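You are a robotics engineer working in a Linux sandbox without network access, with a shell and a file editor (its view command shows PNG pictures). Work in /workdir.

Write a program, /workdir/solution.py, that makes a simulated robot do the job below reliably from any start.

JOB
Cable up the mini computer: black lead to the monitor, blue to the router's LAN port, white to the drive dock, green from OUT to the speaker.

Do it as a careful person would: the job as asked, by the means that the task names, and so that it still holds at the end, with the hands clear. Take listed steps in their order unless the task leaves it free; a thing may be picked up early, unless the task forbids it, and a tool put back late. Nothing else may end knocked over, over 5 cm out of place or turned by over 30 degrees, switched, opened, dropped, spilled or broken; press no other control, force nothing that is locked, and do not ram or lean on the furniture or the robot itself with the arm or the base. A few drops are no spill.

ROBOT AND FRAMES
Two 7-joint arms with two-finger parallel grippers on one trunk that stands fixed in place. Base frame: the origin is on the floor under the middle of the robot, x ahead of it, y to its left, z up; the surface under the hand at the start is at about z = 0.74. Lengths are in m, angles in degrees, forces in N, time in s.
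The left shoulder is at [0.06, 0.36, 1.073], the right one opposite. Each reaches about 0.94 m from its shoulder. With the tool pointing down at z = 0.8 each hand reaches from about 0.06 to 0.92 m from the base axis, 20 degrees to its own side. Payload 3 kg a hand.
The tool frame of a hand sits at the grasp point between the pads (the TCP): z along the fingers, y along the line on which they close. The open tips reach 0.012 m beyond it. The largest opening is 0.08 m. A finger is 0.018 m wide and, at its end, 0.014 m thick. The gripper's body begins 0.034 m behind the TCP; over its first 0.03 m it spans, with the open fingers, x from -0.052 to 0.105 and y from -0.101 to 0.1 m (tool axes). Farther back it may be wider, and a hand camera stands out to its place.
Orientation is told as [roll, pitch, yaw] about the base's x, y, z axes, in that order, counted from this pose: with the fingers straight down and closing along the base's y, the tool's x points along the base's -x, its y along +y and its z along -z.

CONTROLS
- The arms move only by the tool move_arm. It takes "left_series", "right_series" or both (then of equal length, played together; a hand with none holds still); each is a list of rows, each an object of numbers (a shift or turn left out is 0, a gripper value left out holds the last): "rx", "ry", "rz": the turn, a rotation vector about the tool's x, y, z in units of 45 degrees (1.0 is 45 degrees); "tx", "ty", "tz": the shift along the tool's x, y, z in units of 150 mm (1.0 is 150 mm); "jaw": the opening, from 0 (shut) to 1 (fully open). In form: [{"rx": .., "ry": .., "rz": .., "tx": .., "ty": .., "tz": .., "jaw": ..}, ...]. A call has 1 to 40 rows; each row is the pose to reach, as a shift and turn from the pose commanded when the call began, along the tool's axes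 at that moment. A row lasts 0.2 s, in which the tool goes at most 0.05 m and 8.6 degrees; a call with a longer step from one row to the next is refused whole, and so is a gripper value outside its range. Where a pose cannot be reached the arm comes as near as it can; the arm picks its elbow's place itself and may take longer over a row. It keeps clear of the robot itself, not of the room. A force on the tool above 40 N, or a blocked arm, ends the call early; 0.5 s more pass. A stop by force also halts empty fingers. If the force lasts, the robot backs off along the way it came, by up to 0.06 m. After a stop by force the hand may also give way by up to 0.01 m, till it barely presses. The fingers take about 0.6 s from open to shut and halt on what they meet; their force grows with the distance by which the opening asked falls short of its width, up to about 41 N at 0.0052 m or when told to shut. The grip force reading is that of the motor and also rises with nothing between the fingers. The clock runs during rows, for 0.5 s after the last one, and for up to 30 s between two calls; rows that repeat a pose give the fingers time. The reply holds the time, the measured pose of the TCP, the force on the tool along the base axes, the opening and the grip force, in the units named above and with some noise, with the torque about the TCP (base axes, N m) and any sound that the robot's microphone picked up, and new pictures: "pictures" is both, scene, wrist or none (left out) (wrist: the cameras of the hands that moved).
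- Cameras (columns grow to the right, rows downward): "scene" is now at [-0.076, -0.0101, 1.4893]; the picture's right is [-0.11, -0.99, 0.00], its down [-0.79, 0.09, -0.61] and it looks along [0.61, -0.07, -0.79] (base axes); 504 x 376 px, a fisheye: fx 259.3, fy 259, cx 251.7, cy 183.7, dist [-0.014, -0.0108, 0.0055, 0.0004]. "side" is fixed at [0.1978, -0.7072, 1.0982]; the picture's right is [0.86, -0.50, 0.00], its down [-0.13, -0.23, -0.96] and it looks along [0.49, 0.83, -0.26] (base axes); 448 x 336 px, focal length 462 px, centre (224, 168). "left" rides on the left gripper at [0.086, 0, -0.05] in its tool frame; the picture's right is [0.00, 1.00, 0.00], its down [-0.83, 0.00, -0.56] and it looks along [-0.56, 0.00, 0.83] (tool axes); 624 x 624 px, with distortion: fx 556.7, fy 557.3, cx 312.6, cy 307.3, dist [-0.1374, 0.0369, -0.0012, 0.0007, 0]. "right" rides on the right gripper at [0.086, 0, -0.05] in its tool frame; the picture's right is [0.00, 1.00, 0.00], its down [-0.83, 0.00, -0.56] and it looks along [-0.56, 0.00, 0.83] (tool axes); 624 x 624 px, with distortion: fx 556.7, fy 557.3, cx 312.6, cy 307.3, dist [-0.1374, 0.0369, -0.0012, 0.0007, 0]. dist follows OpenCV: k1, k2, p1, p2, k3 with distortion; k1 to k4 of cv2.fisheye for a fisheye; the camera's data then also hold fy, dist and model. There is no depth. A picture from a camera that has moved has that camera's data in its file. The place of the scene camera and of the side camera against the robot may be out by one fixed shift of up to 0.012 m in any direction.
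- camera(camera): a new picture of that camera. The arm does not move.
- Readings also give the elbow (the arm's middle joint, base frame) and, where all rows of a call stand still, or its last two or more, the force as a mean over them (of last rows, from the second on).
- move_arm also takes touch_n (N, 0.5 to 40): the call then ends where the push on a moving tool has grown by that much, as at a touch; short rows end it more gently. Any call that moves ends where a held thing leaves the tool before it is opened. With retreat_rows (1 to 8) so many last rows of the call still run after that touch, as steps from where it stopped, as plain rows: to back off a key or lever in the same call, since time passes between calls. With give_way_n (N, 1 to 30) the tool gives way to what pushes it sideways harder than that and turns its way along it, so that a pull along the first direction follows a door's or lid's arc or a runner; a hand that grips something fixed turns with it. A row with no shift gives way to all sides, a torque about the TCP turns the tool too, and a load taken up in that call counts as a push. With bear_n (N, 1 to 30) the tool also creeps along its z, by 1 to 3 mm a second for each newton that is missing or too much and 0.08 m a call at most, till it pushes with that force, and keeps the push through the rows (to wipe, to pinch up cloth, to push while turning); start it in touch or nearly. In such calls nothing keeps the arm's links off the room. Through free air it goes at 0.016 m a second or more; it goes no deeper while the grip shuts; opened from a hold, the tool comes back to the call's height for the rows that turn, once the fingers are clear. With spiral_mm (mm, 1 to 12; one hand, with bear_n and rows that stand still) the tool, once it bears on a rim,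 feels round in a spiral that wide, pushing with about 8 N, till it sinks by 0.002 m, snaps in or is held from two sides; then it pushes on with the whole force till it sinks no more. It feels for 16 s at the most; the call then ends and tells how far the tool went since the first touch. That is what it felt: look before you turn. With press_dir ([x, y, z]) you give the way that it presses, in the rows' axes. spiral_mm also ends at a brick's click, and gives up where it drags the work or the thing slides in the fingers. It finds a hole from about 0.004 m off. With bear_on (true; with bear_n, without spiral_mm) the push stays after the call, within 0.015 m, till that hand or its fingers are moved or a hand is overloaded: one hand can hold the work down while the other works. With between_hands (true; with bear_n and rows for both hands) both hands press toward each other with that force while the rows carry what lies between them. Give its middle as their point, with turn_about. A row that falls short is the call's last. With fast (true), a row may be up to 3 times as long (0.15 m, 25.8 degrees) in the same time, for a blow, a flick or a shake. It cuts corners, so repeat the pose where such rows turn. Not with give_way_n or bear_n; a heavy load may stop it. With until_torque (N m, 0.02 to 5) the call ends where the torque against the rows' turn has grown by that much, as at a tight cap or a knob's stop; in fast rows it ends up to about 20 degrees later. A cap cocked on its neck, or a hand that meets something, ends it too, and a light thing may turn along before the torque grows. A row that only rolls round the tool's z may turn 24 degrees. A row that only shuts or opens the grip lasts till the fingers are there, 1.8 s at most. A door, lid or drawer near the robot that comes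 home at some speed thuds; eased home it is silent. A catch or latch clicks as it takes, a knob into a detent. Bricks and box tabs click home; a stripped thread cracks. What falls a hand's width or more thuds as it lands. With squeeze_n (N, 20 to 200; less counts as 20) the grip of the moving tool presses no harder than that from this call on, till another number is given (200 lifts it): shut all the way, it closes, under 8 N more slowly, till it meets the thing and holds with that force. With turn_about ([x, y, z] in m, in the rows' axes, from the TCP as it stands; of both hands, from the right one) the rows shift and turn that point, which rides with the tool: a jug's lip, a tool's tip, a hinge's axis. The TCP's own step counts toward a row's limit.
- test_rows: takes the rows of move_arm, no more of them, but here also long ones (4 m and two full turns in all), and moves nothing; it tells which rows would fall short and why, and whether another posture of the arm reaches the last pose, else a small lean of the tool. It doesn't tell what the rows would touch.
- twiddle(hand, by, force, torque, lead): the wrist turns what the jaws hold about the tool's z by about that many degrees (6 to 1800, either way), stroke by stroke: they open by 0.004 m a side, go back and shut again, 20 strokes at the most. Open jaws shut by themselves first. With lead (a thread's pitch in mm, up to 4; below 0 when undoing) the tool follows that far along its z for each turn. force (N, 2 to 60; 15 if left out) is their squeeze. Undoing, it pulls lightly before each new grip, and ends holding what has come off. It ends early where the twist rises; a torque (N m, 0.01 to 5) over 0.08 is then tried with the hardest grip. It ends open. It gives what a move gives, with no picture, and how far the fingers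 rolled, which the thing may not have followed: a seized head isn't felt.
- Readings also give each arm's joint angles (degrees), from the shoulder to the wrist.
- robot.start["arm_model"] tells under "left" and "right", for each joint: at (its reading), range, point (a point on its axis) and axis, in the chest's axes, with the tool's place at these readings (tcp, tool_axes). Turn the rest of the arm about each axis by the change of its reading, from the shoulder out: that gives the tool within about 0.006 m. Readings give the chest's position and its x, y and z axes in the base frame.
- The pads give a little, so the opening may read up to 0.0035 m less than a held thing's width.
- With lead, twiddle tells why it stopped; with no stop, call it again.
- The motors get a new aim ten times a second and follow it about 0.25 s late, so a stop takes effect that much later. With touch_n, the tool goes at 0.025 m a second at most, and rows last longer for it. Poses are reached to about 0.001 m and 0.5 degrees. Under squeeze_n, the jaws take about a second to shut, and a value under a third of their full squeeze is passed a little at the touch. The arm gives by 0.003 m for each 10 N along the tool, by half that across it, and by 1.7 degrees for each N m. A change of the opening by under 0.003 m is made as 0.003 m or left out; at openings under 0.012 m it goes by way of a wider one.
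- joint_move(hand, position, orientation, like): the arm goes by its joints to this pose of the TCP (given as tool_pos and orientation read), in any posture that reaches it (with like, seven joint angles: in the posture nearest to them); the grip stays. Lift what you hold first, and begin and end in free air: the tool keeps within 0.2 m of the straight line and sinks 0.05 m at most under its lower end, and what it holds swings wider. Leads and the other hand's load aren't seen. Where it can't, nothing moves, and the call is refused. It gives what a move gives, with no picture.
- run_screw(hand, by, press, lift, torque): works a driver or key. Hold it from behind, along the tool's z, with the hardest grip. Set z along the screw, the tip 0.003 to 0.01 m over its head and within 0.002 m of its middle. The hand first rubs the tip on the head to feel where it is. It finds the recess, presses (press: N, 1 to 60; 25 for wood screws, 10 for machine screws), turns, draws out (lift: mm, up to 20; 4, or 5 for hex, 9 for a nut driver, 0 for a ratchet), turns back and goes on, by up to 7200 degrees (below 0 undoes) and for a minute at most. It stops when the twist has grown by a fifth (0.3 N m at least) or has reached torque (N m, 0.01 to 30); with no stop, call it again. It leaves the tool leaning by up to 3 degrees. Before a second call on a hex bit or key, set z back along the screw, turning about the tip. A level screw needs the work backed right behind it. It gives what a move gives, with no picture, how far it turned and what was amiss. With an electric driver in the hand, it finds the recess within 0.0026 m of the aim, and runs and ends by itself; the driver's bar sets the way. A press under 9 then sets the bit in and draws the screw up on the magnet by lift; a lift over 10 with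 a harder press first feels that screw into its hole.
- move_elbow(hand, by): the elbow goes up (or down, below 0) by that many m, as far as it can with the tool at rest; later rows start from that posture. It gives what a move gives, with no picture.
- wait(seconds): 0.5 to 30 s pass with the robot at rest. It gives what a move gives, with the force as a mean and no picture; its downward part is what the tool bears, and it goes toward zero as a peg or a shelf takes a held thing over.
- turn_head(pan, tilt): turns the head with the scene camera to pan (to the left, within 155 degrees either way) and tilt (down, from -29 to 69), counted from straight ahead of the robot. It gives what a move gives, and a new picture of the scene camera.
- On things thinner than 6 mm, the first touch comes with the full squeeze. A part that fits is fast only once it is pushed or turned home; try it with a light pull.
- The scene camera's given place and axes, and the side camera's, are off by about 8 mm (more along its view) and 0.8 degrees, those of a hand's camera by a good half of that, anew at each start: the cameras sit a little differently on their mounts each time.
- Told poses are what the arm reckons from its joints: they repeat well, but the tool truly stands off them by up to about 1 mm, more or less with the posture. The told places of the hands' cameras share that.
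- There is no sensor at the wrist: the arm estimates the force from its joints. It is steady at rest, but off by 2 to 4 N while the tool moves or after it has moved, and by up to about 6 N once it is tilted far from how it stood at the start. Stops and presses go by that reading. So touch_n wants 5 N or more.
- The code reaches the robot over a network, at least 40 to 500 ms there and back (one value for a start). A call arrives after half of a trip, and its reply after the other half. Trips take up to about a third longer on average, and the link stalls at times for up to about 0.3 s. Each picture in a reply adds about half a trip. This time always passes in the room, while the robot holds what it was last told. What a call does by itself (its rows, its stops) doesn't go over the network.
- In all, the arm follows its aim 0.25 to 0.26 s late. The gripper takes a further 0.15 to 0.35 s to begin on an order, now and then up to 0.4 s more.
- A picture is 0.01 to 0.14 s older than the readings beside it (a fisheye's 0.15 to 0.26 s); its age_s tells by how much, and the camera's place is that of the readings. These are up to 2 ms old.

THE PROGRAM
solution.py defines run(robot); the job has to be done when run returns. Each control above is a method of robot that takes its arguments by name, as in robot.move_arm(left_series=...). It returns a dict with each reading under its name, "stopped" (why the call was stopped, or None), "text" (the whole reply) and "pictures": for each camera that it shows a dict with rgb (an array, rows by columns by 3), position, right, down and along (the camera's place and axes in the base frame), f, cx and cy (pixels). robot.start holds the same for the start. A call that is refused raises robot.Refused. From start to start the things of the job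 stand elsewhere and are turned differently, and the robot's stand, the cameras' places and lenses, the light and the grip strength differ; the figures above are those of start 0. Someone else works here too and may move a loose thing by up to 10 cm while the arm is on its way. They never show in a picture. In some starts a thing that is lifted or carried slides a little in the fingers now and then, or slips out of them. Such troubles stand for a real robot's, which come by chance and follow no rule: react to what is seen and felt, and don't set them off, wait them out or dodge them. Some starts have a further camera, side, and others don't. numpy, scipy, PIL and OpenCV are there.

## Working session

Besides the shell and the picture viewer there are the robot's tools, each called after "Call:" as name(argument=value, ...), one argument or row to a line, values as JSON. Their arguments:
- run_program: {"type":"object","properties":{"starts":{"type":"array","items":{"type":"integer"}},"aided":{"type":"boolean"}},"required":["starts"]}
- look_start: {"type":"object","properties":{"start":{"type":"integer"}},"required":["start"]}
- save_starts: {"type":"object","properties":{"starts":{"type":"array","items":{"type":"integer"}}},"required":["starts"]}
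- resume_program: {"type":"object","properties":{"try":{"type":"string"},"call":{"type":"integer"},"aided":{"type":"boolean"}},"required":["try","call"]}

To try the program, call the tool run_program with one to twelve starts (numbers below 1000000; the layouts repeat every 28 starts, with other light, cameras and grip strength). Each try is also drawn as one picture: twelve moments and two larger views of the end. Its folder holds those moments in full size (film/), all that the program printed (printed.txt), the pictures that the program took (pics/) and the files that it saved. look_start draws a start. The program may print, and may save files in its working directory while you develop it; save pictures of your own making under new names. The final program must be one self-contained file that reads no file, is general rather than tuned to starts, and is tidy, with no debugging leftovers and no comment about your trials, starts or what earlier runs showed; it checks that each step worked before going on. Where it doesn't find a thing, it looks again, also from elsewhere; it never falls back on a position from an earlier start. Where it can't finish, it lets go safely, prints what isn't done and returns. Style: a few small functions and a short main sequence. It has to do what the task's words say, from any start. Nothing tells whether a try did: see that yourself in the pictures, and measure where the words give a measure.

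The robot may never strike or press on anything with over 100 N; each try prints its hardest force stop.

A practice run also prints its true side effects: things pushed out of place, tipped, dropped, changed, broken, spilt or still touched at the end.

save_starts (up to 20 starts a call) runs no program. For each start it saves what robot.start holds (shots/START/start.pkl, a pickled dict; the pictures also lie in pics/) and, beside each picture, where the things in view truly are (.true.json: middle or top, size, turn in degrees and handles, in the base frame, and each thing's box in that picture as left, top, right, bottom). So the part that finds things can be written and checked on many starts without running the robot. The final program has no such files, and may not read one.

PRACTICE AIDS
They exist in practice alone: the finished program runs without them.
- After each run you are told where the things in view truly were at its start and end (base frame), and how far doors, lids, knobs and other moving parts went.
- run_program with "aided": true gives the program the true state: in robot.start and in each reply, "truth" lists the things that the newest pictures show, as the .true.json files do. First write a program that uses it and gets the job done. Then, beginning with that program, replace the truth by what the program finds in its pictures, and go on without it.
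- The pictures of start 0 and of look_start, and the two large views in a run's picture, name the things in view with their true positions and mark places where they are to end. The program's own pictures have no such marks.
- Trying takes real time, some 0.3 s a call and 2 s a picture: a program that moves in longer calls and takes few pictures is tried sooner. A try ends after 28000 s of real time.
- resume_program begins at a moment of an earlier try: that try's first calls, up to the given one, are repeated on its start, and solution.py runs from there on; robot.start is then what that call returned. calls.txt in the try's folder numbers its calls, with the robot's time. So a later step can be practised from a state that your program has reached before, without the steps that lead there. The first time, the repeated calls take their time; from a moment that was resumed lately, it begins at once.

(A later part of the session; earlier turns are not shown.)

View /workdir/v/a.png

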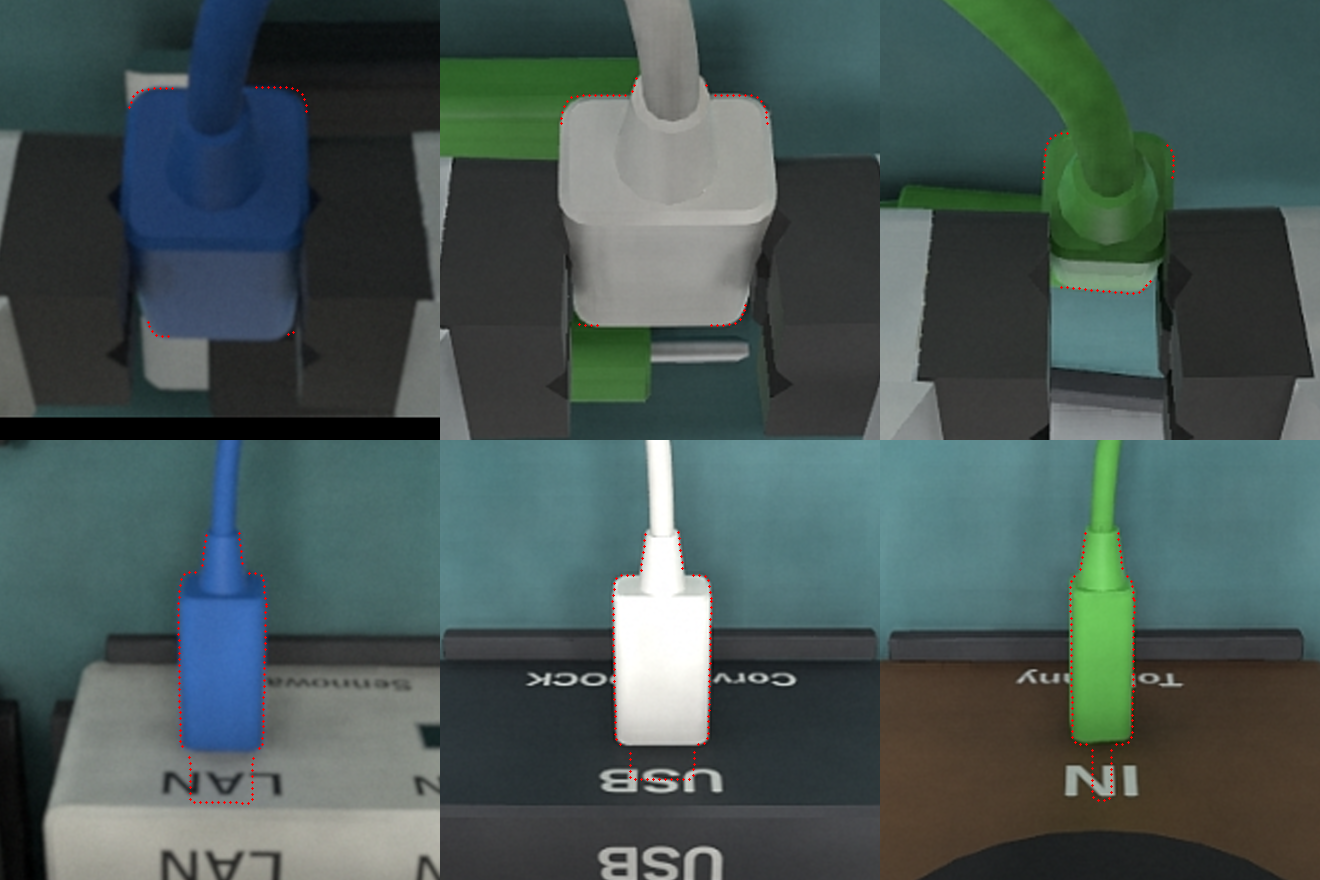

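```bash
cd /workdir && awk '/see_socket/{c++} /let_go/{if(c>1)p=0} /see_socket/{if(c>1)p=1} p' runs/010_start0/log.txt | grep -v "plug rel" | cut -c1-130 | sed 's/{.touch_n.: 40}//; s/gap [0-9.]*//'; ls runs/010_start0/film; cat runs/010_start0/printed.txt | head
```

```text
  = see_socket ('drive dock', '(-0.4 -165.0 33.6 | 0.0 0.0 0.0)')
   #97 t=125.4 r 6 (-50.9 -163.2 44.0 | 0.1 -14.2 0.1) F [ 0.4 -0.4  1.4]    
   #98 t=126.4 r 2 (-41.4 -163.7 44.6 | 0.1 -14.2 0.1) F [0.2 0.3 0.7]    
   #99 t=127.3 r 2 (-35.5 -163.2 44.8 | -0.3 -13.7 0.3) F [ 0.6 -0.8  0.4]    
   #100 t=128.3 r 2 (-33.7 -163.1 45.0 | 0.1 -14.3 -0.4) F [ 0.2 -0.6  1.5]    
   #101 t=130.2 r 10 (-26.1 -164.3 44.7 | -0.1 -14.0 0.0) F [ 0.9 -1.5 -0.8]  {'touch_n': 10} stopped in row 6 (right hand
   #102 t=131.1 r 2 (-26.2 -164.2 44.8 | -0.1 -14.0 -0.2) F [-1.  -3.6  0.4]    
   #103 t=132.1 r 2 (-26.1 -164.1 44.8 | -0.2 -13.9 -0.2) F [-3.9 -3.8  1.2]    
   #104 t=133.0 r 2 (-26.1 -164.1 44.8 | -0.2 -13.8 -0.1) F [-6.9 -4.   2.1]    
   #105 t=134.0 r 2 (-25.7 -164.1 44.8 | -0.2 -13.8 -0.1) F [-9.7 -4.4  2.7]    
   #106 t=134.9 r 2 (-25.3 -164.2 44.8 | -0.2 -13.7 -0.1) F [-11.2  -5.    3.7]    
   #107 t=135.9 r 2 (-25.2 -164.2 44.8 | -0.2 -13.7 -0.1) F [-12.4  -5.1   4.1]    
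   #108 t=136.8 r 2 (-24.5 -164.0 44.8 | -0.3 -13.6 -0.1) F [-15.   -5.4   5. ]    
   #109 t=137.8 r 2 (-21.2 -164.0 44.6 | -0.2 -13.8 -0.1) F [-8.3 -3.9  2.5]    ['heard: snap']
   #110 t=138.8 r 2 (-20.8 -163.9 44.6 | -0.2 -13.8 -0.1) F [-8.9 -4.4  2.8]    
   #111 t=139.7 r 2 (-20.1 -163.9 44.6 | -0.2 -13.7 -0.1) F [-10.8  -4.4   3.2]    
   #112 t=140.7 r 2 (-20.1 -163.9 44.6 | -0.2 -13.7 -0.1) F [-12.6  -5.    3.7]    
   #113 t=141.6 r 2 (-20.0 -163.9 44.7 | -0.3 -13.5 -0.1) F [-14.7  -5.1   2.9]    
   #114 t=142.6 r 2 (-19.9 -163.9 44.7 | -0.3 -13.6 -0.1) F [-18.4  -5.5   5.1]    
   #115 t=143.5 r 2 (-19.8 -164.0 44.7 | -0.3 -13.4 0.0) F [-20.8  -6.    4.4]    
   #117 t=144.6 r 2 (-19.7 -164.0 44.7 | -0.3 -13.6 0.0) F [-18.6  -5.7   4.9]    
   #118 t=145.5 r 2 (-19.7 -164.0 44.7 | -0.3 -13.6 0.0) F [-15.   -5.    2.4]    
   #119 t=146.5 r 2 (-19.7 -164.0 44.6 | -0.2 -13.7 0.0) F [-12.8  -4.9   3.5]    
   #120 t=147.4 r 2 (-19.7 -164.0 44.6 | -0.2 -13.8 0.0) F [-9.9 -4.6  2.8]    
   #121 t=148.4 r 2 (-19.7 -164.0 44.5 | -0.2 -13.9 -0.1) F [-7.  -4.2  1.9]    
   #122 t=149.3 r 2 (-19.7 -164.0 44.5 | -0.2 -14.0 -0.1) F [-3.6 -3.6  1.2]    
   #123 t=150.3 r 2 (-19.7 -164.0 44.5 | -0.1 -14.0 -0.1) F [-0.8 -3.4  0.4]    
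   #124 t=151.4 r 2 (-19.8 -164.0 44.5 | -0.1 -14.1 0.0) F [ 3.2 -1.3 -0.5]    
   #125 t=152.4 r 2 (-20.3 -164.0 44.4 | 0.0 -14.1 -0.1) F [ 5.1 -1.1 -0.7]    
   #126 t=153.4 r 2 (-20.3 -163.9 44.5 | -0.1 -14.0 -0.1) F [-0.1 -3.1  0.8]    
  = see_socket ('speaker', '(0.7 -294.5 33.2 | 0.0 0.0 0.0)')
   #146 t=185.6 r 5 (-62.1 -291.4 46.9 | -5.8 -30.7 2.3) F [-1.3 -0.5 -0.2]    
   #147 t=186.6 r 2 (-52.1 -291.2 47.3 | -6.4 -30.5 3.0) F [-0.8 -0.7  0.6]    
   #148 t=187.5 r 2 (-47.1 -291.7 46.1 | -6.4 -30.5 3.0) F [-0.7 -0.  -0.4]    
   #149 t=188.5 r 2 (-44.3 -291.8 47.3 | -5.8 -30.6 2.2) F [-1.6  0.  -0.4]    
   #150 t=190.8 r 13 (-33.6 -292.7 47.1 | -6.4 -30.4 2.7) F [-3.1 -0.9 -0.3]  {'touch_n': 10} stopped in row 9 (right hand)
   #151 t=191.8 r 2 (-33.6 -292.5 47.2 | -6.5 -30.3 2.6) F [-6.2 -3.   1.1]    
   #152 t=192.7 r 2 (-33.6 -292.5 47.2 | -6.5 -30.3 2.6) F [-9.  -2.9  1.4]    
   #153 t=193.7 r 2 (-33.5 -292.5 47.3 | -6.5 -30.2 2.6) F [-11.6  -2.9   2.1]    
   #154 t=194.7 r 2 (-33.1 -292.6 47.3 | -6.5 -30.1 2.6) F [-13.6  -2.9   2.7]    
   #155 t=195.6 r 2 (-32.8 -292.4 47.3 | -6.5 -30.1 2.6) F [-13.6  -3.1   2.7]    
   #156 t=196.6 r 2 (-32.0 -292.1 47.3 | -6.5 -30.0 2.6) F [-15.7  -3.    3.3]    
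   #157 t=197.5 r 2 (-31.8 -292.1 47.3 | -6.5 -30.0 2.6) F [-16.6  -3.1   3.6]    
   #158 t=198.5 r 2 (-28.5 -292.3 47.2 | -6.5 -30.1 2.7) F [-10.4  -2.5   1.2]    ['heard: snap']
   #159 t=199.4 r 2 (-27.8 -292.3 47.3 | -6.5 -30.1 2.7) F [-12.2  -2.9   1.4]    
   #160 t=200.4 r 2 (-27.8 -292.3 47.4 | -6.5 -30.0 2.7) F [-14.3  -3.1   1.7]    
   #161 t=201.3 r 2 (-27.7 -292.3 47.4 | -6.5 -29.9 2.7) F [-17.1  -2.9   2.5]    
   #162 t=202.3 r 2 (-27.6 -292.3 47.5 | -6.5 -29.8 2.7) F [-20.2  -3.    3. ]    
   #163 t=203.2 r 2 (-27.5 -292.4 47.5 | -6.5 -29.7 2.7) F [-23.1  -3.    3.5]    
   #164 t=204.2 r 2 (-27.3 -292.5 47.5 | -6.5 -29.6 2.7) F [-25.7  -2.9   3.9]    
   #166 t=205.3 r 2 (-27.1 -292.7 47.4 | -6.5 -29.7 2.7) F [-23.2  -2.8   3.6]    
   #167 t=206.2 r 2 (-27.1 -292.7 47.4 | -6.5 -29.7 2.7) F [-20.3  -2.8   2.8]    
   #168 t=207.2 r 2 (-27.1 -292.7 47.3 | -6.5 -29.8 2.7) F [-17.4  -2.9   2.1]    
   #169 t=208.1 r 2 (-27.0 -292.7 47.3 | -6.5 -29.9 2.7) F [-14.8  -3.    1.6]    
   #170 t=209.1 r 2 (-27.1 -292.7 47.3 | -6.5 -30.0 2.7) F [-11.6  -3.1   1.1]    
   #171 t=210.1 r 2 (-27.1 -292.7 47.2 | -6.5 -30.1 2.7) F [-8.8 -3.   0.7]    
   #172 t=211.0 r 2 (-27.1 -292.7 47.2 | -6.5 -30.2 2.7) F [-5.5 -2.9  0. ]    
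   #173 t=212.0 r 2 (-27.2 -292.6 47.1 | -6.5 -30.3 2.7) F [-3.  -3.3 -0.5]    
   #174 t=212.9 r 2 (-27.2 -292.6 47.1 | -6.5 -30.3 2.7) F [ 0.6 -3.3 -2.8]    
   #175 t=213.9 r 2 (-27.3 -292.6 47.0 | -6.5 -30.5 2.6) F [ 2.5 -3.1 -1.7]    
   #176 t=214.8 r 2 (-28.2 -292.0 47.1 | -6.4 -30.7 2.8) F [ 5.3 -1.5 -2.1]    
   #177 t=215.8 r 2 (-28.2 -292.0 47.2 | -6.5 -30.5 2.7) F [ 1.3 -1.9 -1. ]    
00_0s.png
01_22s.png
02_35s.png
03_51s.png
04_68s.png
05_86s.png
06_99s.png
07_124s.png
08_146s.png
09_172s.png
10_191s.png
11_222s.png
```

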